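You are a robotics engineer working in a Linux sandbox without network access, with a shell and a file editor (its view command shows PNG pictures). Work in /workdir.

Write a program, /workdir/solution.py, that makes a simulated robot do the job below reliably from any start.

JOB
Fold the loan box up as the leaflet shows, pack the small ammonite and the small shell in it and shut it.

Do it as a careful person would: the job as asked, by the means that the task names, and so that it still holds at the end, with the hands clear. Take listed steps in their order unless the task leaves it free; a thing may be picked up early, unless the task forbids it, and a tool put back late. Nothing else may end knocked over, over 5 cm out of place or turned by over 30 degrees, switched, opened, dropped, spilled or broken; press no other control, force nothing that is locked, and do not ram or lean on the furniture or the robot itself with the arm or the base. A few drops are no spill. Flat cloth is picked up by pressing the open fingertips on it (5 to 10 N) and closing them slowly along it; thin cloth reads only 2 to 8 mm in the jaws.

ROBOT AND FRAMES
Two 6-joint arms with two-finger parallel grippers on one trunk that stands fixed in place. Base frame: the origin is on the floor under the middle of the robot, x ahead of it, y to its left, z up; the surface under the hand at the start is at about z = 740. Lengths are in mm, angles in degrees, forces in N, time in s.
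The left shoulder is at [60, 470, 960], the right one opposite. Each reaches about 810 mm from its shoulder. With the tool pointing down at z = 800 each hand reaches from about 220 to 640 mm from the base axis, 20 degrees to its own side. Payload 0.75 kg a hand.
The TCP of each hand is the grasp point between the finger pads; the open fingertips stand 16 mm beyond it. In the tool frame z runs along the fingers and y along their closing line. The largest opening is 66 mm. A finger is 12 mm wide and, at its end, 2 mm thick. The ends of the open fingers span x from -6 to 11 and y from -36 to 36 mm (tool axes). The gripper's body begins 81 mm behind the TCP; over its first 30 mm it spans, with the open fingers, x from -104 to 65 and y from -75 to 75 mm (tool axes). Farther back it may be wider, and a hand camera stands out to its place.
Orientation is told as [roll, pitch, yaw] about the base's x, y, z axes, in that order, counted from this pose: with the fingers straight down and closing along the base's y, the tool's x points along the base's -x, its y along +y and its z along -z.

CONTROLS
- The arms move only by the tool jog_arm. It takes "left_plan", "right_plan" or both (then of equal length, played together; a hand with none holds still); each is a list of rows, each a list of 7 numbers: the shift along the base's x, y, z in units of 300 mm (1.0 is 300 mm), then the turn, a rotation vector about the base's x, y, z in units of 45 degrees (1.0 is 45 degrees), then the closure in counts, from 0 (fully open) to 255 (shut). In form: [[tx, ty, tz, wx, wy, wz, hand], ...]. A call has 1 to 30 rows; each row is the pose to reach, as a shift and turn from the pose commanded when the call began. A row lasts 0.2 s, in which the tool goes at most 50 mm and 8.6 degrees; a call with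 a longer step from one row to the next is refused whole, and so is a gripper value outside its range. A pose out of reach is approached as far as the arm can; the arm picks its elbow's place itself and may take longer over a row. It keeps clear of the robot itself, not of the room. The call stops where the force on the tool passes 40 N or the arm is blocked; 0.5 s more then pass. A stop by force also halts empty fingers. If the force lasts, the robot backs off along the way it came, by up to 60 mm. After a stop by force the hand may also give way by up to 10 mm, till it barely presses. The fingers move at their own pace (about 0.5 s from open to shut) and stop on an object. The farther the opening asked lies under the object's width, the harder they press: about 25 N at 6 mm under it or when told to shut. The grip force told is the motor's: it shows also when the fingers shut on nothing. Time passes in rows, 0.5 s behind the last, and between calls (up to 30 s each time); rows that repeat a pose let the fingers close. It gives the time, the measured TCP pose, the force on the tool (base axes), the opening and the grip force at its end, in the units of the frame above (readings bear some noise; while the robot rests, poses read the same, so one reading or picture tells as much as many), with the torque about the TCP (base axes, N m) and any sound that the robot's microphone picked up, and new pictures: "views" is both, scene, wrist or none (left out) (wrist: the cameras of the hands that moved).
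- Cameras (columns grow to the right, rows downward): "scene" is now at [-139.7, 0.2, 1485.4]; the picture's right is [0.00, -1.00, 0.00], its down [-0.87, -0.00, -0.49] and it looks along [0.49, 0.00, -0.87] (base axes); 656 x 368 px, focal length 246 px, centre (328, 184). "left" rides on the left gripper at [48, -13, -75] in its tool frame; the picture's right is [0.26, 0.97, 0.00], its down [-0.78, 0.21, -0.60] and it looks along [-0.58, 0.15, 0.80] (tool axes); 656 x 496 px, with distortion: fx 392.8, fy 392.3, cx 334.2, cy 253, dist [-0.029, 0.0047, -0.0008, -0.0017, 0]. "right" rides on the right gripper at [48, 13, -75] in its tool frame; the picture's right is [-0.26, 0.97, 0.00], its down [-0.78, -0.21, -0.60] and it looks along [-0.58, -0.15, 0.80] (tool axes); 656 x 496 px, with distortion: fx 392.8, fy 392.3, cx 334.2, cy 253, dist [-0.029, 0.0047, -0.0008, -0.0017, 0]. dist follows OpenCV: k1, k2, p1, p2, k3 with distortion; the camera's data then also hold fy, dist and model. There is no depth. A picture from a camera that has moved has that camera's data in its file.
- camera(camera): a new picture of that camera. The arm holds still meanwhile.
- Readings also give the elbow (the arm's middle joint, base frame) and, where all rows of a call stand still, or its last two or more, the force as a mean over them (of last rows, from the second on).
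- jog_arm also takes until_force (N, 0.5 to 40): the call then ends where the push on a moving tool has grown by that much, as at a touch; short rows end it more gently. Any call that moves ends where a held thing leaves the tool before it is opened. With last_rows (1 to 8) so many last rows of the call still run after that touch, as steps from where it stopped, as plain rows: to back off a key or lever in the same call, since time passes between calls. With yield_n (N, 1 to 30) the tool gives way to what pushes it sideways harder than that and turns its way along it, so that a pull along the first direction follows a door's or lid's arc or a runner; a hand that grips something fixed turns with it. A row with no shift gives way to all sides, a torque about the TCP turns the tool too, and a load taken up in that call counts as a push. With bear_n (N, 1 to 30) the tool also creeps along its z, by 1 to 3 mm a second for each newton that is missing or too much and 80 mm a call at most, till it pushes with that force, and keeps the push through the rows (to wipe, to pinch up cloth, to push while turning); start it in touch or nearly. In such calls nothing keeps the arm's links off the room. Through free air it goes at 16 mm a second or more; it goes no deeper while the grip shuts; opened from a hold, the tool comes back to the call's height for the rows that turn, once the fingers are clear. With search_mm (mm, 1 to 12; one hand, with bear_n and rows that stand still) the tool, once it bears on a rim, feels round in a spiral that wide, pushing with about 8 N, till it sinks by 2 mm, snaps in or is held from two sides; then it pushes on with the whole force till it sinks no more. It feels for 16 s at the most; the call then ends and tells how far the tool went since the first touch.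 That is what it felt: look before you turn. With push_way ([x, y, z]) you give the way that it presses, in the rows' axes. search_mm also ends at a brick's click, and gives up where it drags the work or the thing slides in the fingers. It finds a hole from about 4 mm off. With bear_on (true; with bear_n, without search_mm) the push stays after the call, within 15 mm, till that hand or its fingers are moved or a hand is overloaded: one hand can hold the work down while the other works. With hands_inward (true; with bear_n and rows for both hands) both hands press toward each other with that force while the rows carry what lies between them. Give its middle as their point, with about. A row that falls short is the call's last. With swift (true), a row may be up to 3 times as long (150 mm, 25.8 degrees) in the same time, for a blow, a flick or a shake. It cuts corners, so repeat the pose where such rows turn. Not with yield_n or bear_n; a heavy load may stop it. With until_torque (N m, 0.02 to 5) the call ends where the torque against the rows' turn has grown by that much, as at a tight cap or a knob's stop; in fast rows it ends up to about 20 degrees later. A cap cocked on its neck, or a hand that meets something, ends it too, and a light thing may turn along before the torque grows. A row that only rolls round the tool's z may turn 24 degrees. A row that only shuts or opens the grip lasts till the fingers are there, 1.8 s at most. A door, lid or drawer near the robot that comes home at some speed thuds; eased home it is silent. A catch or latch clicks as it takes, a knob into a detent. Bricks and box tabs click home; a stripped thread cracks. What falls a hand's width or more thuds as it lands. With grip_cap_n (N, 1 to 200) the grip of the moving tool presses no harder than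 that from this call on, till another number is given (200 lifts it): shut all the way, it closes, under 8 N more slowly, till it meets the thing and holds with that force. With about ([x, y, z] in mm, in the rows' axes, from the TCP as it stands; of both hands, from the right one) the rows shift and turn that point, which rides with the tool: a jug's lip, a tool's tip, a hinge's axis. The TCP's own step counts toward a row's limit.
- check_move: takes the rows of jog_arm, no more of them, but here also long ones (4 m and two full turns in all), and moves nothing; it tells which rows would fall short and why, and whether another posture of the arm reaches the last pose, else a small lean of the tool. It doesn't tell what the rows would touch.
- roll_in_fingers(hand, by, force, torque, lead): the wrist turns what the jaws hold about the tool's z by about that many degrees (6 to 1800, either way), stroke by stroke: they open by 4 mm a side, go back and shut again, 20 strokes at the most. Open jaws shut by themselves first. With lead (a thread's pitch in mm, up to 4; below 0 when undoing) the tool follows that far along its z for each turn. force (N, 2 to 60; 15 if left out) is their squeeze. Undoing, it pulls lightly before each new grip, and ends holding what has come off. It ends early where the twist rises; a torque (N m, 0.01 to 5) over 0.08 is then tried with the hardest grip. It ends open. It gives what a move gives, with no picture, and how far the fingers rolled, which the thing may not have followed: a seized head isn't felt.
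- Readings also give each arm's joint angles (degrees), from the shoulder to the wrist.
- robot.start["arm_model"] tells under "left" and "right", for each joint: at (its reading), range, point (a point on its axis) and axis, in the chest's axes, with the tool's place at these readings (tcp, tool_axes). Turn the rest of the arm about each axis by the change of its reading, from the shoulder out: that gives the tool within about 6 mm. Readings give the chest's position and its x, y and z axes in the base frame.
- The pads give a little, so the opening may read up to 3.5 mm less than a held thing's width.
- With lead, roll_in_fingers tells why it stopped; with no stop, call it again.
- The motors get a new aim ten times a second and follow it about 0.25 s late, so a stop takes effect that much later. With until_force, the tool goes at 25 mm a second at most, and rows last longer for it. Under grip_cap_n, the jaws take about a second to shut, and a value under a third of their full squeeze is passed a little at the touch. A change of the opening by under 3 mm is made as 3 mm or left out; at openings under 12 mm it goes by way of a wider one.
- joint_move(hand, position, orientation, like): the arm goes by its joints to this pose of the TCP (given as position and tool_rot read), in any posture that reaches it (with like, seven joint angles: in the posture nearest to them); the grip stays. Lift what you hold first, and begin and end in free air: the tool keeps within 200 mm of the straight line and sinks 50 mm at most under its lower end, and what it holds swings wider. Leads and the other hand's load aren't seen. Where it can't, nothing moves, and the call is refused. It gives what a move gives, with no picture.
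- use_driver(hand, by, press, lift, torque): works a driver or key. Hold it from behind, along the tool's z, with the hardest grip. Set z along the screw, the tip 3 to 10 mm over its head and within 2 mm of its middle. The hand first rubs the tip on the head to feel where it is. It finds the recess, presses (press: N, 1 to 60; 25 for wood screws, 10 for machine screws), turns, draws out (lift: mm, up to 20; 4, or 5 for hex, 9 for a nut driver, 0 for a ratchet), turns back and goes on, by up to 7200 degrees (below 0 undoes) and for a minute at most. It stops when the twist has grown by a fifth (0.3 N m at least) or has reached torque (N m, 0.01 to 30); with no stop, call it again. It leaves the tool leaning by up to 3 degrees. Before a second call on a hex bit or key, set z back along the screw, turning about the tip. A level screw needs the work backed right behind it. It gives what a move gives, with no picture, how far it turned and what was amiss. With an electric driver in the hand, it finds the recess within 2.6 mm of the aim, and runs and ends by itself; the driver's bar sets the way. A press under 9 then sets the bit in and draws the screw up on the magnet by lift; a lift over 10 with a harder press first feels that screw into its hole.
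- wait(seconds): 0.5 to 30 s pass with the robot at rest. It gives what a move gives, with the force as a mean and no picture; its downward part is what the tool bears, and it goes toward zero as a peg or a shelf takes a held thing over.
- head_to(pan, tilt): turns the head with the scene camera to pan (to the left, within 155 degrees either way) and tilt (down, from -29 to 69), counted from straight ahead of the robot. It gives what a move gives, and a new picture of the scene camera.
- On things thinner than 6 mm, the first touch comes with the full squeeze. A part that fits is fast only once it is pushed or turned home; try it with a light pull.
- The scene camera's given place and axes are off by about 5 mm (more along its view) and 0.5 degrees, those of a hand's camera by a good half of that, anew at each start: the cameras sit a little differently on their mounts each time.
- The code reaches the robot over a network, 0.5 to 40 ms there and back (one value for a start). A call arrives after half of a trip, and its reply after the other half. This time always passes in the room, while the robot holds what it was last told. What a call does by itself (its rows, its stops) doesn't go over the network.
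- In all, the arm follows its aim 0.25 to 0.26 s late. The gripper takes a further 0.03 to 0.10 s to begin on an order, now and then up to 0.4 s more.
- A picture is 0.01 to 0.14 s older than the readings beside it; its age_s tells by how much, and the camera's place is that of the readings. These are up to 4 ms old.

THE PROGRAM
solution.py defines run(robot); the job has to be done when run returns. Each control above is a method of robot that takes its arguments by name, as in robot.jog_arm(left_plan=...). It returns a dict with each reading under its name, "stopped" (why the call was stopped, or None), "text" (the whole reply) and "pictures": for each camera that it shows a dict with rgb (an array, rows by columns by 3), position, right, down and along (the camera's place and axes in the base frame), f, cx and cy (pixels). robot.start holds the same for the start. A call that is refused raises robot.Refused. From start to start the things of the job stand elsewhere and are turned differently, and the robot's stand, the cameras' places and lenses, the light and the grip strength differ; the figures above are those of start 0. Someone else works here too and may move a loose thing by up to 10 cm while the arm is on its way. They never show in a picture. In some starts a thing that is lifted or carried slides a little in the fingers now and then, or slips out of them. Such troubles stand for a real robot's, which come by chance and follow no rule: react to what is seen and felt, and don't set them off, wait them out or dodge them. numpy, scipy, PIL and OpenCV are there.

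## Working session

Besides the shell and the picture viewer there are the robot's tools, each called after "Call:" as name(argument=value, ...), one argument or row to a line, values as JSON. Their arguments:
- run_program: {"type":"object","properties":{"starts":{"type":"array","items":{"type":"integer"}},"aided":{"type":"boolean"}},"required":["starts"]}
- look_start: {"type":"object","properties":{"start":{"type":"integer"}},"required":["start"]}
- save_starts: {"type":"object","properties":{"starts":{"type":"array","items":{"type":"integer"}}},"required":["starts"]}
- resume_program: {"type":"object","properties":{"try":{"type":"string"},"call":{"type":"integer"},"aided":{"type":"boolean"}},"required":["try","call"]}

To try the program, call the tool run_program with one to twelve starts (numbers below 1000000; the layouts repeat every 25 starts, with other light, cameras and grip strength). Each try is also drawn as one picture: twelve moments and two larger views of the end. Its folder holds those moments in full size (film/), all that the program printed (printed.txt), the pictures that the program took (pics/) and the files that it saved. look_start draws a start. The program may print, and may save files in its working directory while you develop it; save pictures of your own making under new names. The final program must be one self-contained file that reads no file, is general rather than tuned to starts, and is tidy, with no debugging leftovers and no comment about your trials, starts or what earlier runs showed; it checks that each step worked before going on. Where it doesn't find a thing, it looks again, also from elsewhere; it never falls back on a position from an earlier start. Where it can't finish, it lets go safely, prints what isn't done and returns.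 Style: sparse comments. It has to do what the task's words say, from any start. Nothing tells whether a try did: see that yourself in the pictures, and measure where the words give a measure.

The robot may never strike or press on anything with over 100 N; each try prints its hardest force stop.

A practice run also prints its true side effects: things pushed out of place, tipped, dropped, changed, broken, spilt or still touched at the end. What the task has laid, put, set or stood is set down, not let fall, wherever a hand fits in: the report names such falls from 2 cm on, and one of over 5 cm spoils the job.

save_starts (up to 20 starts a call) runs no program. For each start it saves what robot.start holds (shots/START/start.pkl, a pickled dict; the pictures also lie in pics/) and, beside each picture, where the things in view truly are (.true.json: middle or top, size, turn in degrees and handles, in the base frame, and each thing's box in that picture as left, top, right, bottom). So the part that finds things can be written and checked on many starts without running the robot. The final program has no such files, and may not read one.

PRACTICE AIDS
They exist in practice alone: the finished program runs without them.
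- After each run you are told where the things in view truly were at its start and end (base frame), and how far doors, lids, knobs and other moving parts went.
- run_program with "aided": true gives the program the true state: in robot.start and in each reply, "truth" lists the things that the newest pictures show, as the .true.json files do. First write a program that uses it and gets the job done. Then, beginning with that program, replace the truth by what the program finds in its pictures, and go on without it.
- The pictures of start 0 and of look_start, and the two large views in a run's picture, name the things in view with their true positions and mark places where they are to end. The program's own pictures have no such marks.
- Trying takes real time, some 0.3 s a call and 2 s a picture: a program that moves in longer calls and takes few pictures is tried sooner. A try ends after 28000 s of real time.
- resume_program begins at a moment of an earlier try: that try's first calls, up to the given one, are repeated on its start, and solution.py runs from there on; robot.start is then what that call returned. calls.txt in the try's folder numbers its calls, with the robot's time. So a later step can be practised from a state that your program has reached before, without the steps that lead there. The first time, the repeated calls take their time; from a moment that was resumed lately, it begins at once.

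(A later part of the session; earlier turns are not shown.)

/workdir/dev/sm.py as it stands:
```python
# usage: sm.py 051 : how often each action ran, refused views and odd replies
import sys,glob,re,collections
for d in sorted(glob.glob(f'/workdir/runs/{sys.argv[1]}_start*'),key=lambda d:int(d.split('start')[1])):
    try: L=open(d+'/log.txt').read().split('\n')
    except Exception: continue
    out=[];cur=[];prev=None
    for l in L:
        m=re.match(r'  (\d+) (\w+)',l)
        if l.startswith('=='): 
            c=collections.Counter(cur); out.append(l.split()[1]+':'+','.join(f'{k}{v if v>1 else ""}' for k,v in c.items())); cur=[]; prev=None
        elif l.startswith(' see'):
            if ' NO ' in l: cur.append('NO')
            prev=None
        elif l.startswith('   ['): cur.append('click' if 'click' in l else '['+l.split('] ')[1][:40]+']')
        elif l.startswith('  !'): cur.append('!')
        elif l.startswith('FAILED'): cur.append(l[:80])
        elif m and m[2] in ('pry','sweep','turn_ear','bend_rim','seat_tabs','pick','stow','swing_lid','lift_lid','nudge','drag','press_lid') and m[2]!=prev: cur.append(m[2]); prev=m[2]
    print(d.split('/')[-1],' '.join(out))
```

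Call:
run_program(
  starts=[3,28,53,61,65,66],
  aided=true,
)

```text
start 3: the program ran to its end; ended at 586 s after 262 calls; force stops 0; side effects: loan box lid is still touched; picture: runs/062_start3/film.png
truly, at the start (base frame, mm): loan box middle [355.0, -44.0, 741.0], turned 139.0 degrees; small ammonite middle [650.0, -152.0, 751.0], turned -87.0 degrees; loan box inside top [354.0, -45.0, 743.0], turned 139.0 degrees; small shell middle [574.0, 100.0, 751.0], turned 157.0 degrees; loan box right front ear middle [338.0, 97.0, 741.0], turned to -0.0 degrees (shut 90.0, open 0.0); loan box inner wall middle [453.0, 68.0, 741.0], turned to 0.0 degrees (shut 90.0, open 0.0); loan box wall top middle [435.0, 48.0, 741.0], turned to -0.0 degrees (shut 90.0, open 0.0); loan box front wall middle [417.0, 27.0, 741.0], turned to -0.0 degrees (shut 90.0, open 0.0); loan box left back ear middle [374.0, -184.0, 741.0], turned to 0.0 degrees (shut 90.0, open 0.0); loan box left lid wing middle [306.0, -246.0, 741.0], turned to 0.0 degrees (shut 90.0, open 0.0); box leaflet middle [632.0, -460.0, 873.0], turned -136.0 degrees; loan box right side middle [275.0, 26.0, 741.0], turned to -0.0 degrees (shut 90.0, open 0.0); loan box left side middle [436.0, -114.0, 741.0], turned to -0.0 degrees (shut 90.0, open 0.0); loan box left front ear middle [498.0, -42.0, 741.0], turned to -0.0 degrees (shut 90.0, open 0.0); loan box back wall middle [294.0, -115.0, 741.0], turned to -0.0 degrees (shut 90.0, open 0.0); loan box lid middle [236.0, -182.0, 741.0], turned to 0.0 degrees (shut 90.0, open 0.0)
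truly, at the end (base frame, mm): loan box middle [393.0, -59.0, 742.0], turned 177.0 degrees; small ammonite middle [650.0, -152.0, 751.0], turned -87.0 degrees; loan box inside top [393.0, -61.0, 743.0], turned 177.0 degrees; small shell middle [566.0, 227.0, 751.0], turned 156.0 degrees; loan box back wall middle [388.0, -152.0, 741.0], turned to -0.0 degrees (shut 90.0, open 0.0); loan box lid middle [383.0, -241.0, 741.0], turned to 0.0 degrees (shut 90.0, open 0.0); loan box right back ear middle [332.0, -123.0, 769.0], turned to 87.2 degrees (shut 90.0, open 0.0); loan box left back ear middle [448.0, -130.0, 771.0], turned to 86.0 degrees (shut 90.0, open 0.0); loan box right lid wing middle [287.0, -239.0, 742.0], turned to 0.1 degrees (shut 90.0, open 0.0); loan box left lid wing middle [478.0, -249.0, 742.0], turned to 0.1 degrees (shut 90.0, open 0.0); loan box lid flap middle [378.0, -325.0, 742.0], turned to 0.1 degrees (shut 90.0, open 0.0); loan box right side middle [308.0, -54.0, 766.0], turned to 82.5 degrees (shut 90.0, open 0.0); loan box left side middle [479.0, -64.0, 766.0], turned to 79.6 degrees (shut 90.0, open 0.0); loan box right front ear middle [313.0, 41.0, 766.0], turned to -0.9 degrees (shut 90.0, open 0.0); loan box wall top middle [399.0, 63.0, 742.0], turned to 0.5 degrees (shut 90.0, open 0.0); loan box inner wall middle [401.0, 90.0, 742.0], turned to 0.4 degrees (shut 90.0, open 0.0)
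truly, parts that move: loan box right front ear turns from 90 (shut) to 0 (open) degrees: -0 at the start, -14.7 to -0 on the way, -0.9 at the end; loan box inner wall turns from 90 (shut) to 0 (open) degrees: 0 at the start, 0 to 1.7 on the way, 0.4 at the end; loan box wall top turns from 90 (shut) to 0 (open) degrees: -0 at the start, -0.1 to 0.9 on the way, 0.5 at the end; loan box front wall turns from 90 (shut) to 0 (open) degrees: -0 at the start, -2.3 to 0.4 on the way, 0.1 at the end; loan box left back ear turns from 90 (shut) to 0 (open) degrees: 0 at the start, -4.1 to 147.3 on the way, 86 at the end; loan box left lid wing turns from 90 (shut) to 0 (open) degrees: 0 at the start, 0 to 0.1 on the way, 0.1 at the end; loan box right side turns from 90 (shut) to 0 (open) degrees: -0 at the start, -0 to 141.6 on the way, 82.5 at the end; loan box left side turns from 90 (shut) to 0 (open) degrees: -0 at the start, -0 to 136.5 on the way, 79.6 at the end
== end call 262 t=586

start 28: the program ran to its end; ended at 551 s after 262 calls; force stops 0; side effects: loan box lid is still touched; picture: runs/062_start28/film.png
truly, at the start (base frame, mm): loan box middle [355.0, -44.0, 741.0], turned 139.0 degrees; small ammonite middle [650.0, -152.0, 751.0], turned -87.0 degrees; loan box inside top [354.0, -45.0, 743.0], turned 139.0 degrees; small shell middle [574.0, 100.0, 751.0], turned 157.0 degrees; loan box right front ear middle [338.0, 97.0, 741.0], turned to -0.0 degrees (shut 90.0, open 0.0); loan box inner wall middle [453.0, 68.0, 741.0], turned to 0.0 degrees (shut 90.0, open 0.0); loan box wall top middle [435.0, 48.0, 741.0], turned to -0.0 degrees (shut 90.0, open 0.0); loan box front wall middle [417.0, 27.0, 741.0], turned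 to -0.0 degrees (shut 90.0, open 0.0); loan box right side middle [275.0, 26.0, 741.0], turned to -0.0 degrees (shut 90.0, open 0.0); loan box left back ear middle [374.0, -184.0, 741.0], turned to 0.0 degrees (shut 90.0, open 0.0); loan box left lid wing middle [306.0, -246.0, 741.0], turned to 0.0 degrees (shut 90.0, open 0.0); loan box back wall middle [294.0, -115.0, 741.0], turned to -0.0 degrees (shut 90.0, open 0.0); loan box left side middle [436.0, -114.0, 741.0], turned to -0.0 degrees (shut 90.0, open 0.0); loan box lid middle [236.0, -182.0, 741.0], turned to 0.0 degrees (shut 90.0, open 0.0); loan box left front ear middle [498.0, -42.0, 741.0], turned to -0.0 degrees (shut 90.0, open 0.0); loan box lid flap middle [181.0, -245.0, 741.0], turned to 0.0 degrees (shut 90.0, open 0.0)
truly, at the end (base frame, mm): loan box middle [382.0, -64.0, 742.0], turned 178.0 degrees; small ammonite middle [650.0, -152.0, 751.0], turned -87.0 degrees; loan box inside top [382.0, -65.0, 743.0], turned 178.0 degrees; small shell middle [569.0, 232.0, 751.0], turned 150.0 degrees; loan box back wall middle [379.0, -157.0, 741.0], turned to 0.1 degrees (shut 90.0, open 0.0); loan box lid middle [376.0, -246.0, 741.0], turned to 0.0 degrees (shut 90.0, open 0.0); loan box right back ear middle [322.0, -129.0, 770.0], turned to 87.4 degrees (shut 90.0, open 0.0); loan box left back ear middle [438.0, -133.0, 771.0], turned to 86.1 degrees (shut 90.0, open 0.0); loan box right lid wing middle [280.0, -246.0, 742.0], turned to 0.1 degrees (shut 90.0, open 0.0); loan box left lid wing middle [471.0, -252.0, 742.0], turned to 0.1 degrees (shut 90.0, open 0.0); loan box lid flap middle [373.0, -330.0, 742.0], turned to 0.0 degrees (shut 90.0, open 0.0); loan box right side middle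 [297.0, -61.0, 766.0], turned to 82.1 degrees (shut 90.0, open 0.0); loan box left side middle [468.0, -67.0, 766.0], turned to 79.5 degrees (shut 90.0, open 0.0); loan box right front ear middle [300.0, 34.0, 766.0], turned to -0.7 degrees (shut 90.0, open 0.0); loan box inner wall middle [387.0, 85.0, 742.0], turned to 0.2 degrees (shut 90.0, open 0.0); loan box wall top middle [386.0, 58.0, 742.0], turned to 0.2 degrees (shut 90.0, open 0.0)
truly, parts that move: loan box right front ear turns from 90 (shut) to 0 (open) degrees: -0 at the start, -13.4 to -0 on the way, -0.7 at the end; loan box inner wall turns from 90 (shut) to 0 (open) degrees: 0 at the start, 0 to 1 on the way, 0.2 at the end; loan box wall top turns from 90 (shut) to 0 (open) degrees: -0 at the start, -0.1 to 0.4 on the way, 0.2 at the end; loan box front wall turns from 90 (shut) to 0 (open) degrees: -0 at the start, -1.4 to 0.1 on the way, -0.5 at the end; loan box right side turns from 90 (shut) to 0 (open) degrees: -0 at the start, -0 to 140.9 on the way, 82.1 at the end; loan box left back ear turns from 90 (shut) to 0 (open) degrees: 0 at the start, -4 to 147.5 on the way, 86.1 at the end; loan box left lid wing turns from 90 (shut) to 0 (open) degrees: 0 at the start, 0 to 0.1 on the way, 0.1 at the end; loan box back wall turns from 90 (shut) to 0 (open) degrees: -0 at the start, -0.5 to 0.5 on the way, 0.1 at the end
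== end call 262 t=551

start 53: the program ran to its end; ended at 564 s after 278 calls; force stops 0; side effects: loan box lid is still touched; picture: runs/062_start53/film.png
truly, at the start (base frame, mm): loan box middle [355.0, -44.0, 741.0], turned 139.0 degrees; small ammonite middle [650.0, -152.0, 751.0], turned -87.0 degrees; loan box inside top [354.0, -45.0, 743.0], turned 139.0 degrees; small shell middle [574.0, 100.0, 751.0], turned 157.0 degrees; loan box right front ear middle [338.0, 97.0, 741.0], turned to -0.0 degrees (shut 90.0, open 0.0); loan box right side middle [275.0, 26.0, 741.0], turned to -0.0 degrees (shut 90.0, open 0.0); loan box wall top middle [435.0, 48.0, 741.0], turned to -0.0 degrees (shut 90.0, open 0.0); loan box front wall middle [417.0, 27.0, 741.0], turned to -0.0 degrees (shut 90.0, open 0.0); loan box inner wall middle [453.0, 68.0, 741.0], turned to 0.0 degrees (shut 90.0, open 0.0); loan box right back ear middle [214.0, -45.0, 741.0], turned to 0.0 degrees (shut 90.0, open 0.0); loan box left front ear middle [498.0, -42.0, 741.0], turned to -0.0 degrees (shut 90.0, open 0.0); loan box back wall middle [294.0, -115.0, 741.0], turned to -0.0 degrees (shut 90.0, open 0.0); loan box left side middle [436.0, -114.0, 741.0], turned to -0.0 degrees (shut 90.0, open 0.0); loan box left back ear middle [374.0, -184.0, 741.0], turned to 0.0 degrees (shut 90.0, open 0.0); loan box lid middle [236.0, -182.0, 741.0], turned to 0.0 degrees (shut 90.0, open 0.0)
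truly, at the end (base frame, mm): loan box middle [387.0, -62.0, 742.0], turned 177.0 degrees; small ammonite middle [650.0, -152.0, 751.0], turned -87.0 degrees; loan box inside top [386.0, -63.0, 743.0], turned 177.0 degrees; small shell middle [566.0, 226.0, 751.0], turned 156.0 degrees; loan box back wall middle [382.0, -155.0, 741.0], turned to 0.2 degrees (shut 90.0, open 0.0); loan box lid middle [377.0, -244.0, 741.0], turned to 0.0 degrees (shut 90.0, open 0.0); loan box right back ear middle [326.0, -126.0, 770.0], turned to 87.2 degrees (shut 90.0, open 0.0); loan box left back ear middle [442.0, -131.0, 771.0], turned to 87.6 degrees (shut 90.0, open 0.0); loan box right lid wing middle [282.0, -242.0, 742.0], turned to 0.1 degrees (shut 90.0, open 0.0); loan box left lid wing middle [472.0, -251.0, 742.0], turned to 0.1 degrees (shut 90.0, open 0.0); loan box lid flap middle [373.0, -327.0, 742.0], turned to 0.1 degrees (shut 90.0, open 0.0); loan box right side middle [302.0, -57.0, 766.0], turned to 82.1 degrees (shut 90.0, open 0.0); loan box left side middle [472.0, -66.0, 766.0], turned to 79.7 degrees (shut 90.0, open 0.0); loan box right front ear middle [306.0, 37.0, 766.0], turned to -0.5 degrees (shut 90.0, open 0.0); loan box wall top middle [393.0, 60.0, 742.0], turned to 0.4 degrees (shut 90.0, open 0.0); loan box inner wall middle [394.0, 87.0, 742.0], turned to 0.4 degrees (shut 90.0, open 0.0)
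truly, parts that move: loan box right front ear turns from 90 (shut) to 0 (open) degrees: -0 at the start, -13.7 to -0 on the way, -0.5 at the end; loan box right side turns from 90 (shut) to 0 (open) degrees: -0 at the start, -0 to 141.1 on the way, 82.1 at the end; loan box wall top turns from 90 (shut) to 0 (open) degrees: -0 at the start, -0.1 to 0.9 on the way, 0.4 at the end; loan box front wall turns from 90 (shut) to 0 (open) degrees: -0 at the start, -2.4 to 0.1 on the way, -0.7 at the end; loan box inner wall turns from 90 (shut) to 0 (open) degrees: 0 at the start, 0 to 1.7 on the way, 0.4 at the end; loan box right back ear turns from 90 (shut) to 0 (open) degrees: 0 at the start, -13.7 to 149.4 on the way, 87.2 at the end; loan box left front ear turns from 90 (shut) to 0 (open) degrees: -0 at the start, -4.7 to -0 on the way, -0.9 at the end; loan box back wall turns from 90 (shut) to 0 (open) degrees: -0 at the start, -0.7 to 0.2 on the way, 0.2 at the end
== end call 278 t=564

start 61: the program ran to its end; ended at 1074 s after 486 calls; force stops 0; side effects: none; picture: runs/062_start61/film.png
truly, at the start (base frame, mm): loan box middle [257.0, -97.0, 741.0], turned 170.0 degrees; small ammonite middle [329.0, 214.0, 751.0], turned 16.0 degrees; loan box inside top [256.0, -99.0, 743.0], turned 170.0 degrees; small shell middle [422.0, 246.0, 751.0], turned -40.0 degrees; loan box left side middle [361.0, -115.0, 741.0], turned to -0.0 degrees (shut 90.0, open 0.0); loan box left back ear middle [346.0, -207.0, 741.0], turned to 0.0 degrees (shut 90.0, open 0.0); loan box back wall middle [241.0, -190.0, 741.0], turned to -0.0 degrees (shut 90.0, open 0.0); loan box left front ear middle [377.0, -21.0, 741.0], turned to -0.0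 degrees (shut 90.0, open 0.0); loan box front wall middle [272.0, -5.0, 741.0], turned to -0.0 degrees (shut 90.0, open 0.0); loan box left lid wing middle [320.0, -296.0, 741.0], turned to 0.0 degrees (shut 90.0, open 0.0); loan box lid middle [227.0, -277.0, 741.0], turned to -0.0 degrees (shut 90.0, open 0.0); loan box wall top middle [277.0, 23.0, 741.0], turned to -0.0 degrees (shut 90.0, open 0.0); loan box inner wall middle [281.0, 50.0, 741.0], turned to -0.0 degrees (shut 90.0, open 0.0); box leaflet middle [607.0, -61.0, 873.0], turned -93.0 degrees; loan box lid flap middle [213.0, -360.0, 741.0], turned to 0.0 degrees (shut 90.0, open 0.0)
truly, at the end (base frame, mm): loan box middle [351.0, 113.0, 741.0], turned 179.0 degrees; loan box wall top middle [353.0, 179.0, 791.0], turned to 87.7 degrees (shut 90.0, open 0.0); loan box right front ear middle [300.0, 180.0, 766.0], turned to 89.6 degrees (shut 90.0, open 0.0); loan box front wall middle [353.0, 182.0, 766.0], turned to 89.4 degrees (shut 90.0, open 0.0); loan box inner wall middle [353.0, 175.0, 767.0], turned to 91.4 degrees (shut 90.0, open 0.0); loan box lid flap middle [353.0, 170.0, 770.0], turned to 87.0 degrees (shut 90.0, open 0.0); girdle plate middle [370.0, 728.0, 801.0], turned 0.0 degrees; loan box lid middle [351.0, 106.0, 790.0], turned to 92.7 degrees (shut 90.0, open 0.0); loan box right side middle [270.0, 114.0, 766.0], turned to 89.2 degrees (shut 90.0, open 0.0); loan box right lid wing middle [275.0, 110.0, 772.0], turned to 91.3 degrees (shut 90.0, open 0.0); girdle plate middle [370.0, 773.0, 801.0], turned 0.0 degrees; loan box left side middle [433.0, 111.0, 766.0], turned to 89.2 degrees (shut 90.0, open 0.0); girdle holder middle [370.0, 750.0, 750.0], turned -90.0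 degrees; loan box right back ear middle [296.0, 48.0, 766.0], turned to 89.4 degrees (shut 90.0, open 0.0); loan box back wall middle [350.0, 42.0, 766.0], turned to 87.4 degrees (shut 90.0, open 0.0); skull middle [215.0, 802.0, 752.0], turned -90.0 degrees
truly, parts that move: loan box left side turns from 90 (shut) to 0 (open) degrees: -0 at the start, -0 to 139.1 on the way, 89.2 at the end; loan box left back ear turns from 90 (shut) to 0 (open) degrees: 0 at the start, -9.4 to 148 on the way, 89.4 at the end; loan box back wall turns from 90 (shut) to 0 (open) degrees: -0 at the start, -1.1 to 90.5 on the way, 87.4 at the end; loan box left front ear turns from 90 (shut) to 0 (open) degrees: -0 at the start, -9.5 to 146.7 on the way, 89.6 at the end; loan box front wall turns from 90 (shut) to 0 (open) degrees: -0 at the start, -2.9 to 90.8 on the way, 89.4 at the end; loan box left lid wing turns from 90 (shut) to 0 (open) degrees: 0 at the start, 0 to 163.4 on the way, 94.9 at the end; loan box lid turns from 90 (shut) to 0 (open) degrees: -0 at the start, -0.5 to 92.7 on the way, 92.7 at the end; loan box wall top turns from 90 (shut) to 0 (open) degrees: -0 at the start, -0.1 to 87.9 on the way, 87.7 at the end
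== s10 call 484 t=1066

start 65: the program ran to its end; ended at 864 s after 446 calls; force stops 4, the hardest at 44 N; side effects: none; picture: runs/062_start65/film.png
truly, at the start (base frame, mm): loan box middle [369.0, -97.0, 741.0], turned -144.0 degrees; small ammonite middle [306.0, 183.0, 751.0], turned -149.0 degrees; loan box inside top [370.0, -98.0, 743.0], turned -144.0 degrees; small shell middle [500.0, 206.0, 751.0], turned 143.0 degrees; loan box right front ear middle [227.0, -83.0, 741.0], turned to -0.0 degrees (shut 90.0, open 0.0); loan box front wall middle [313.0, -21.0, 741.0], turned to -0.0 degrees (shut 90.0, open 0.0); loan box wall top middle [296.0, 1.0, 741.0], turned to -0.0 degrees (shut 90.0, open 0.0); loan box right side middle [283.0, -160.0, 741.0], turned to -0.0 degrees (shut 90.0, open 0.0); loan box left front ear middle [398.0, 43.0, 741.0], turned to -0.0 degrees (shut 90.0, open 0.0); loan box inner wall middle [280.0, 23.0, 741.0], turned to 0.0 degrees (shut 90.0, open 0.0); loan box right back ear middle [339.0, -235.0, 741.0], turned to 0.0 degrees (shut 90.0, open 0.0); loan box back wall middle [425.0, -172.0, 741.0], turned to -0.0 degrees (shut 90.0, open 0.0); loan box left side middle [454.0, -34.0, 741.0], turned to -0.0 degrees (shut 90.0, open 0.0); loan box left back ear middle [509.0, -109.0, 741.0], turned to 0.0 degrees (shut 90.0, open 0.0); loan box right lid wing middle [402.0, -302.0, 741.0], turned to 0.0 degrees (shut 90.0, open 0.0); loan box lid middle [477.0, -243.0, 741.0], turned to -0.0 degrees (shut 90.0, open 0.0)
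truly, at the end (base frame, mm): loan box middle [409.0, 54.0, 742.0], turned 172.0 degrees; small ammonite middle [406.0, 269.0, 751.0], turned -148.0 degrees; loan box inside top [409.0, 53.0, 743.0], turned 172.0 degrees; small shell middle [304.0, 272.0, 751.0], turned 144.0 degrees; loan box right back ear middle [343.0, -12.0, 767.0], turned to 70.4 degrees (shut 90.0, open 0.0); loan box back wall middle [396.0, -39.0, 742.0], turned to -0.0 degrees (shut 90.0, open 0.0); loan box right side middle [328.0, 66.0, 766.0], turned to 88.4 degrees (shut 90.0, open 0.0); loan box left back ear middle [455.0, -28.0, 767.0], turned to 70.3 degrees (shut 90.0, open 0.0); loan box lid middle [384.0, -126.0, 741.0], turned to 0.0 degrees (shut 90.0, open 0.0); loan box right lid wing middle [289.0, -116.0, 742.0], turned to 0.1 degrees (shut 90.0, open 0.0); loan box wall top middle [418.0, 120.0, 792.0], turned to 72.2 degrees (shut 90.0, open 0.0); loan box left side middle [491.0, 43.0, 766.0], turned to 88.4 degrees (shut 90.0, open 0.0); loan box inner wall middle [418.0, 116.0, 768.0], turned to 106.5 degrees (shut 90.0, open 0.0); loan box front wall middle [419.0, 123.0, 766.0], turned to 89.7 degrees (shut 90.0, open 0.0); loan box left lid wing middle [478.0, -142.0, 742.0], turned to 0.1 degrees (shut 90.0, open 0.0); loan box lid flap middle [372.0, -209.0, 742.0], turned to 0.0 degrees (shut 90.0, open 0.0)
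truly, parts that move: loan box right front ear turns from 90 (shut) to 0 (open) degrees: -0 at the start, -13.8 to 149.7 on the way, 89.6 at the end; loan box front wall turns from 90 (shut) to 0 (open) degrees: -0 at the start, -4.5 to 94.3 on the way, 89.7 at the end; loan box wall top turns from 90 (shut) to 0 (open) degrees: -0 at the start, -0.1 to 88.1 on the way, 72.2 at the end; loan box right side turns from 90 (shut) to 0 (open) degrees: -0 at the start, -0 to 141.2 on the way, 88.4 at the end; loan box left front ear turns from 90 (shut) to 0 (open) degrees: -0 at the start, -6.7 to 149.7 on the way, 89.6 at the end; loan box inner wall turns from 90 (shut) to 0 (open) degrees: 0 at the start, 0 to 115.1 on the way, 106.5 at the end; loan box right back ear turns from 90 (shut) to 0 (open) degrees: 0 at the start, -13.8 to 149.4 on the way, 70.4 at the end; loan box back wall turns from 90 (shut) to 0 (open) degrees: -0 at the start, -2.5 to 2.4 on the way, -0 at the end
== end call 446 t=864

start 66: the program ran to its end; ended at 1266 s after 606 calls; force stops 1, the hardest at 46 N; side effects: none; picture: runs/062_start66/film.png
truly, at the start (base frame, mm): loan box middle [240.0, -86.0, 741.0], turned -176.0 degrees; small ammonite middle [463.0, 155.0, 751.0], turned 53.0 degrees; loan box inside top [240.0, -87.0, 743.0], turned -176.0 degrees; small shell middle [336.0, 112.0, 751.0], turned -106.0 degrees; loan box left side middle [346.0, -78.0, 741.0], turned to -0.0 degrees (shut 90.0, open 0.0); loan box left back ear middle [352.0, -171.0, 741.0], turned to 0.0 degrees (shut 90.0, open 0.0); loan box left front ear middle [339.0, 16.0, 741.0], turned to -0.0 degrees (shut 90.0, open 0.0); loan box back wall middle [246.0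, -179.0, 741.0], turned to -0.0 degrees (shut 90.0, open 0.0); loan box inner wall middle [229.0, 63.0, 741.0], turned to 0.0 degrees (shut 90.0, open 0.0); loan box front wall middle [233.0, 8.0, 741.0], turned to -0.0 degrees (shut 90.0, open 0.0); loan box wall top middle [231.0, 36.0, 741.0], turned to -0.0 degrees (shut 90.0, open 0.0); loan box left lid wing middle [348.0, -264.0, 741.0], turned to 0.0 degrees (shut 90.0, open 0.0); loan box lid middle [252.0, -267.0, 741.0], turned to -0.0 degrees (shut 90.0, open 0.0); box leaflet middle [669.0, -169.0, 873.0], turned -93.0 degrees; loan box lid flap middle [258.0, -351.0, 741.0], turned to 0.0 degrees (shut 90.0, open 0.0)
truly, at the end (base frame, mm): loan box middle [345.0, 104.0, 741.0], turned -180.0 degrees; loan box wall top middle [345.0, 170.0, 791.0], turned to 88.9 degrees (shut 90.0, open 0.0); girdle plate middle [370.0, 678.0, 801.0], turned 0.0 degrees; loan box right front ear middle [292.0, 169.0, 766.0], turned to 89.6 degrees (shut 90.0, open 0.0); loan box front wall middle [345.0, 173.0, 766.0], turned to 89.4 degrees (shut 90.0, open 0.0); loan box inner wall middle [345.0, 166.0, 766.0], turned to 90.3 degrees (shut 90.0, open 0.0); loan box lid flap middle [345.0, 161.0, 770.0], turned to 87.0 degrees (shut 90.0, open 0.0); girdle plate middle [370.0, 723.0, 801.0], turned 0.0 degrees; girdle holder middle [370.0, 700.0, 750.0], turned -90.0 degrees; loan box lid middle [345.0, 96.0, 790.0], turned to 92.6 degrees (shut 90.0, open 0.0); loan box right lid wing middle [269.0, 99.0, 772.0], turned to 93.6 degrees (shut 90.0, open 0.0); loan box right side middle [263.0, 103.0, 766.0], turned to 89.2 degrees (shut 90.0, open 0.0); loan box left lid wing middle [421.0, 100.0, 772.0], turned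 to 94.9 degrees (shut 90.0, open 0.0); loan box left side middle [427.0, 104.0, 766.0], turned to 89.2 degrees (shut 90.0, open 0.0); skull middle [215.0, 752.0, 752.0], turned -90.0 degrees; loan box right back ear middle [291.0, 37.0, 766.0], turned to 89.4 degrees (shut 90.0, open 0.0)
truly, parts that move: loan box left side turns from 90 (shut) to 0 (open) degrees: -0 at the start, -0 to 136.7 on the way, 89.2 at the end; loan box left back ear turns from 90 (shut) to 0 (open) degrees: 0 at the start, -4.5 to 147.7 on the way, 89.4 at the end; loan box left front ear turns from 90 (shut) to 0 (open) degrees: -0 at the start, -4.5 to 146.5 on the way, 89.6 at the end; loan box back wall turns from 90 (shut) to 0 (open) degrees: -0 at the start, -2 to 90.5 on the way, 87.4 at the end; loan box inner wall turns from 90 (shut) to 0 (open) degrees: 0 at the start, -0.2 to 110.8 on the way, 90.3 at the end; loan box front wall turns from 90 (shut) to 0 (open) degrees: -0 at the start, -3.9 to 96.2 on the way, 89.4 at the end; loan box wall top turns from 90 (shut) to 0 (open) degrees: -0 at the start, -0.4 to 92.7 on the way, 88.9 at the end; loan box left lid wing turns from 90 (shut) to 0 (open) degrees: 0 at the start, 0 to 163.4 on the way, 94.9 at the end
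== s10 call 604 t=1258
```

```bash
cd /workdir && python3 dev/sm.py 062; sed -n '/== s4/,$p' runs/062_start3/log.txt | tail -48 | cut -c1-200
```

```text
062_start3 s1:NO4 s2:pick s3:drag2 s4:pry2,sweep2,drag end:drag2,turn_ear6,!42,[left hand out of reach, approached as fa],FAILED Trouble('the far front ear does not stay in')
062_start28 s1:NO8 s2:pick s3:drag3,NO s4:pry2,sweep2,drag end:drag2,turn_ear6,!40,[left hand out of reach, approached as fa]2,FAILED Trouble('the far front ear does not stay in')
062_start53 s1:NO5 s2:pick s3:drag2,NO8 s4:pry2,sweep2,drag2 end:drag2,turn_ear6,!40,FAILED Trouble('the far front ear does not stay in')
062_start61 s1:NO4 s2:pick s3:drag s4:pry2,sweep2,drag s5:drag,turn_ear4 s6:pry,sweep s7:bend_rim,seat_tabs,click s8:drag2,pry3,sweep3 s9:drag,pick2,stow2 s10:lift_lid,swing_lid
062_start65 s1:NO4 s2:pick s3:drag2 s4:pry2,sweep2,drag2 s5:drag,turn_ear4 s6:[stopped in row 2 (right hand): the force],pry,sweep end:bend_rim,seat_tabs2,[stopped in row 2 (left hand): the force ]2,[stopped in row 2 (right hand): the force],!27,FAILED Trouble('the tabs of the front wall do not catch')
062_start66 s1:NO s2:pick s3:drag s4:pry2,sweep2,drag s5:drag,turn_ear4 s6:pry2,sweep2 s7:bend_rim,[stopped in row 2 (left hand): the force ],seat_tabs2,click s8:drag2,pry3,sweep3 s9:pick3,stow2 s10:lift_lid,swing_lid
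  !237 ['turn_ear', 'travel', 'move'] left apart 96 platform 151 card 96 q2+2.8 q3+1.1
  237 travel   l tip[ -77.7 -105.9   88.7] e[ 6.  -4.5 28.6] F[ 1.7 -2.1  2.6] g40.0
  !238 ['fold_ears', 'turn_ear', 'settle'] left apart 96 platform 216 card 96 q2+2.8 q3+1.1
  238 turn_ear   l tip[ -77.5 -105.1   91.2] e[ 6.2 -3.9 31.2] F[ 3.2 -3.2  3.1] g40.0
  !239 ['fold_ears', 'turn_ear', 'settle'] left apart 96 platform 216 card 96 q2+2.8 q3+1.1
  239 turn_ear   l tip[ -77.6 -105.3   91.4] e[ 6.1 -4.1 31.4] F[ 4.2 -4.3  2.2] g40.0
  !240 ['fold_ears', 'turn_ear', 'settle'] left apart 96 platform 216 card 96 q2+2.8 q3+1.1
  240 turn_ear   l tip[ -77.6 -105.3   91.4] e[ 6.1 -4.1 31.4] F[ 3.9 -3.8  1.7] g40.0
  !241 ['fold_ears', 'turn_ear', 'settle'] left apart 96 platform 216 card 96 q2+2.8 q3+1.1
  241 turn_ear   l tip[ -77.6 -105.6   91.5] e[ 6.1 -4.4 31.5] F[ 4.3 -3.2  2. ] g40.0
  !242 ['fold_ears', 'turn_ear', 'move'] left apart 96 platform 210 card 61 q2+6.0 q3+1.1
  242 turn_ear   l tip[-87.  -97.8  92. ] e[-2.6  2.9 67.1] F[ 3.4 -3.1  3.3] g40.0
  !243 ['fold_ears', 'turn_ear', 'grip'] left apart 97 platform 209 card 61 q2+6.0 q3+1.1
  243 turn_ear   l tip[-86.5 -98.1  89. ] e[-2.1  2.6 64.1] F[ 2.8 -1.7  2.3] g0.0
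  !244 ['fold_ears', 'turn_ear', 'grip'] left apart 97 platform 209 card 61 q2+6.0 q3+1.1
  244 turn_ear   l tip[-87.5 -98.   89.9] e[-3.1  2.7 65. ] F[-0.5  0.6 -0.1] g25.9
  !245 ['fold_ears', 'turn_ear', 'move'] left apart 96 platform 213 card 86 q2+3.7 q3+1.1
  245 turn_ear   l tip[ -74.3 -108.8   91.1] e[ 9.1 -7.3 16. ] F[ 1.2 -1.6  0.7] g25.9
  !246 ['see', 'travel', 'move'] left apart 101 platform 151 card 120 q2+0.7 q3+1.1
 see247 l 30 ok 267 271 13 box[-10.5   1.2] 0.5 FFE=-1~0(-1) FBE=90~1(86)
  !248 ['turn_ear', 'travel', 'move'] left apart 96 platform 151 card 96 q2+2.8 q3+1.1
  248 travel   l tip[ -81.3 -109.6   87. ] e[ 2.4 -8.4 26.9] F[ 4.9 -4.1  2.8] g40.1
  !249 ['fold_ears', 'turn_ear', 'settle'] left apart 96 platform 216 card 96 q2+2.8 q3+1.1
  249 turn_ear   l tip[ -75.4 -107.5   76.3] e[ 8.1 -6.  16.2] F[-0.1 -0.1  0.6] g40.1
  !250 ['fold_ears', 'turn_ear', 'settle'] left apart 96 platform 216 card 96 q2+2.8 q3+1.1
  250 turn_ear   l tip[ -77.9 -103.9   92.7] e[ 5.9 -2.7 32.7] F[ 2.6 -2.7  2.5] g40.1
  !251 ['fold_ears', 'turn_ear', 'settle'] left apart 96 platform 216 card 96 q2+2.8 q3+1.1
  251 turn_ear   l tip[ -77.9 -103.9   92.7] e[ 5.9 -2.7 32.7] F[ 2.8 -3.1  3.2] g40.1
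  !252 ['fold_ears', 'turn_ear', 'settle'] left apart 96 platform 216 card 96 q2+2.8 q3+1.1
  252 turn_ear   l tip[ -78.1 -104.3   92.7] e[ 5.7 -3.1 32.7] F[ 3.2 -3.2  2.8] g40.1
  !253 ['fold_ears', 'turn_ear', 'move'] left apart 96 platform 210 card 61 q2+6.0 q3+1.1
  253 turn_ear   l tip[-89.1 -95.5  88.1] e[-4.6  5.1 63.2] F[0.7 0.4 2.2] g40.1
  !254 ['fold_ears', 'turn_ear', 'grip'] left apart 97 platform 208 card 61 q2+6.0 q3+1.1
  254 turn_ear   l tip[ -85.8 -100.4   80.1] e[-1.6  0.6 55.2] F[ 0.3 -0.7  2.2] g4.3
  !255 ['run', 'fold_ears', 'turn_ear'] left apart 81 platform 186 card 59 q2+6.0 q3+1.1
   [255] left hand out of reach, approached as far as the arm can: row 10 (row 10: joint 2 at its end (1 is at the shoulder); short by 4.0 mm and 1.0 degrees)
  255 turn_ear   l tip[-62.3 -72.2  88.8] e[  2.7 -34.1  62.6] F[ 3.2 -3.6  3.2] g0.0
  256 turn_ear   l tip[-34.6 -61.6  30.9] e[ 30.7 -28.    4.3] F[-2.5  3.5 -1.7] g0.0
  !258 ['run', 'fold_ears', 'turn_ear'] left apart 82 platform 185 card 59 q2+6.0 q3+1.1
  258 turn_ear   l tip[-43.4 -65.3  67.4] e[ 4.2  0.9 39.8] F[ 6.4 -6.8  3.2] g0.0
  !259 ['fold_ears', 'turn_ear', 'grip'] left apart 91 platform 187 card 63 q2+5.8 q3+1.1
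  259 turn_ear   l tip[-45.3 -63.4  80.5] e[ 2.5  2.6 52.9] F[ 3.1 -4.4  1.1] g25.9
  !260 ['fold_ears', 'turn_ear', 'move'] left apart 90 platform 192 card 88 q2+3.5 q3+1.1
  260 turn_ear   l tip[-28.1 -82.4  42.7] e[ 18.4 -15.  -35.2] F[-4.5  4.6 -1.1] g25.9
  !261 ['see', 'travel', 'move'] left apart 90 platform 151 card 116 q2+0.7 q3+1.1
 see262 l 30 ok 276 283 13 box[-10.6   1.1] 0.5 FFE=-1~0(-1) FBE=91~1(86)
FAILED Trouble('the far front ear does not stay in')
== end call 262 t=586
```

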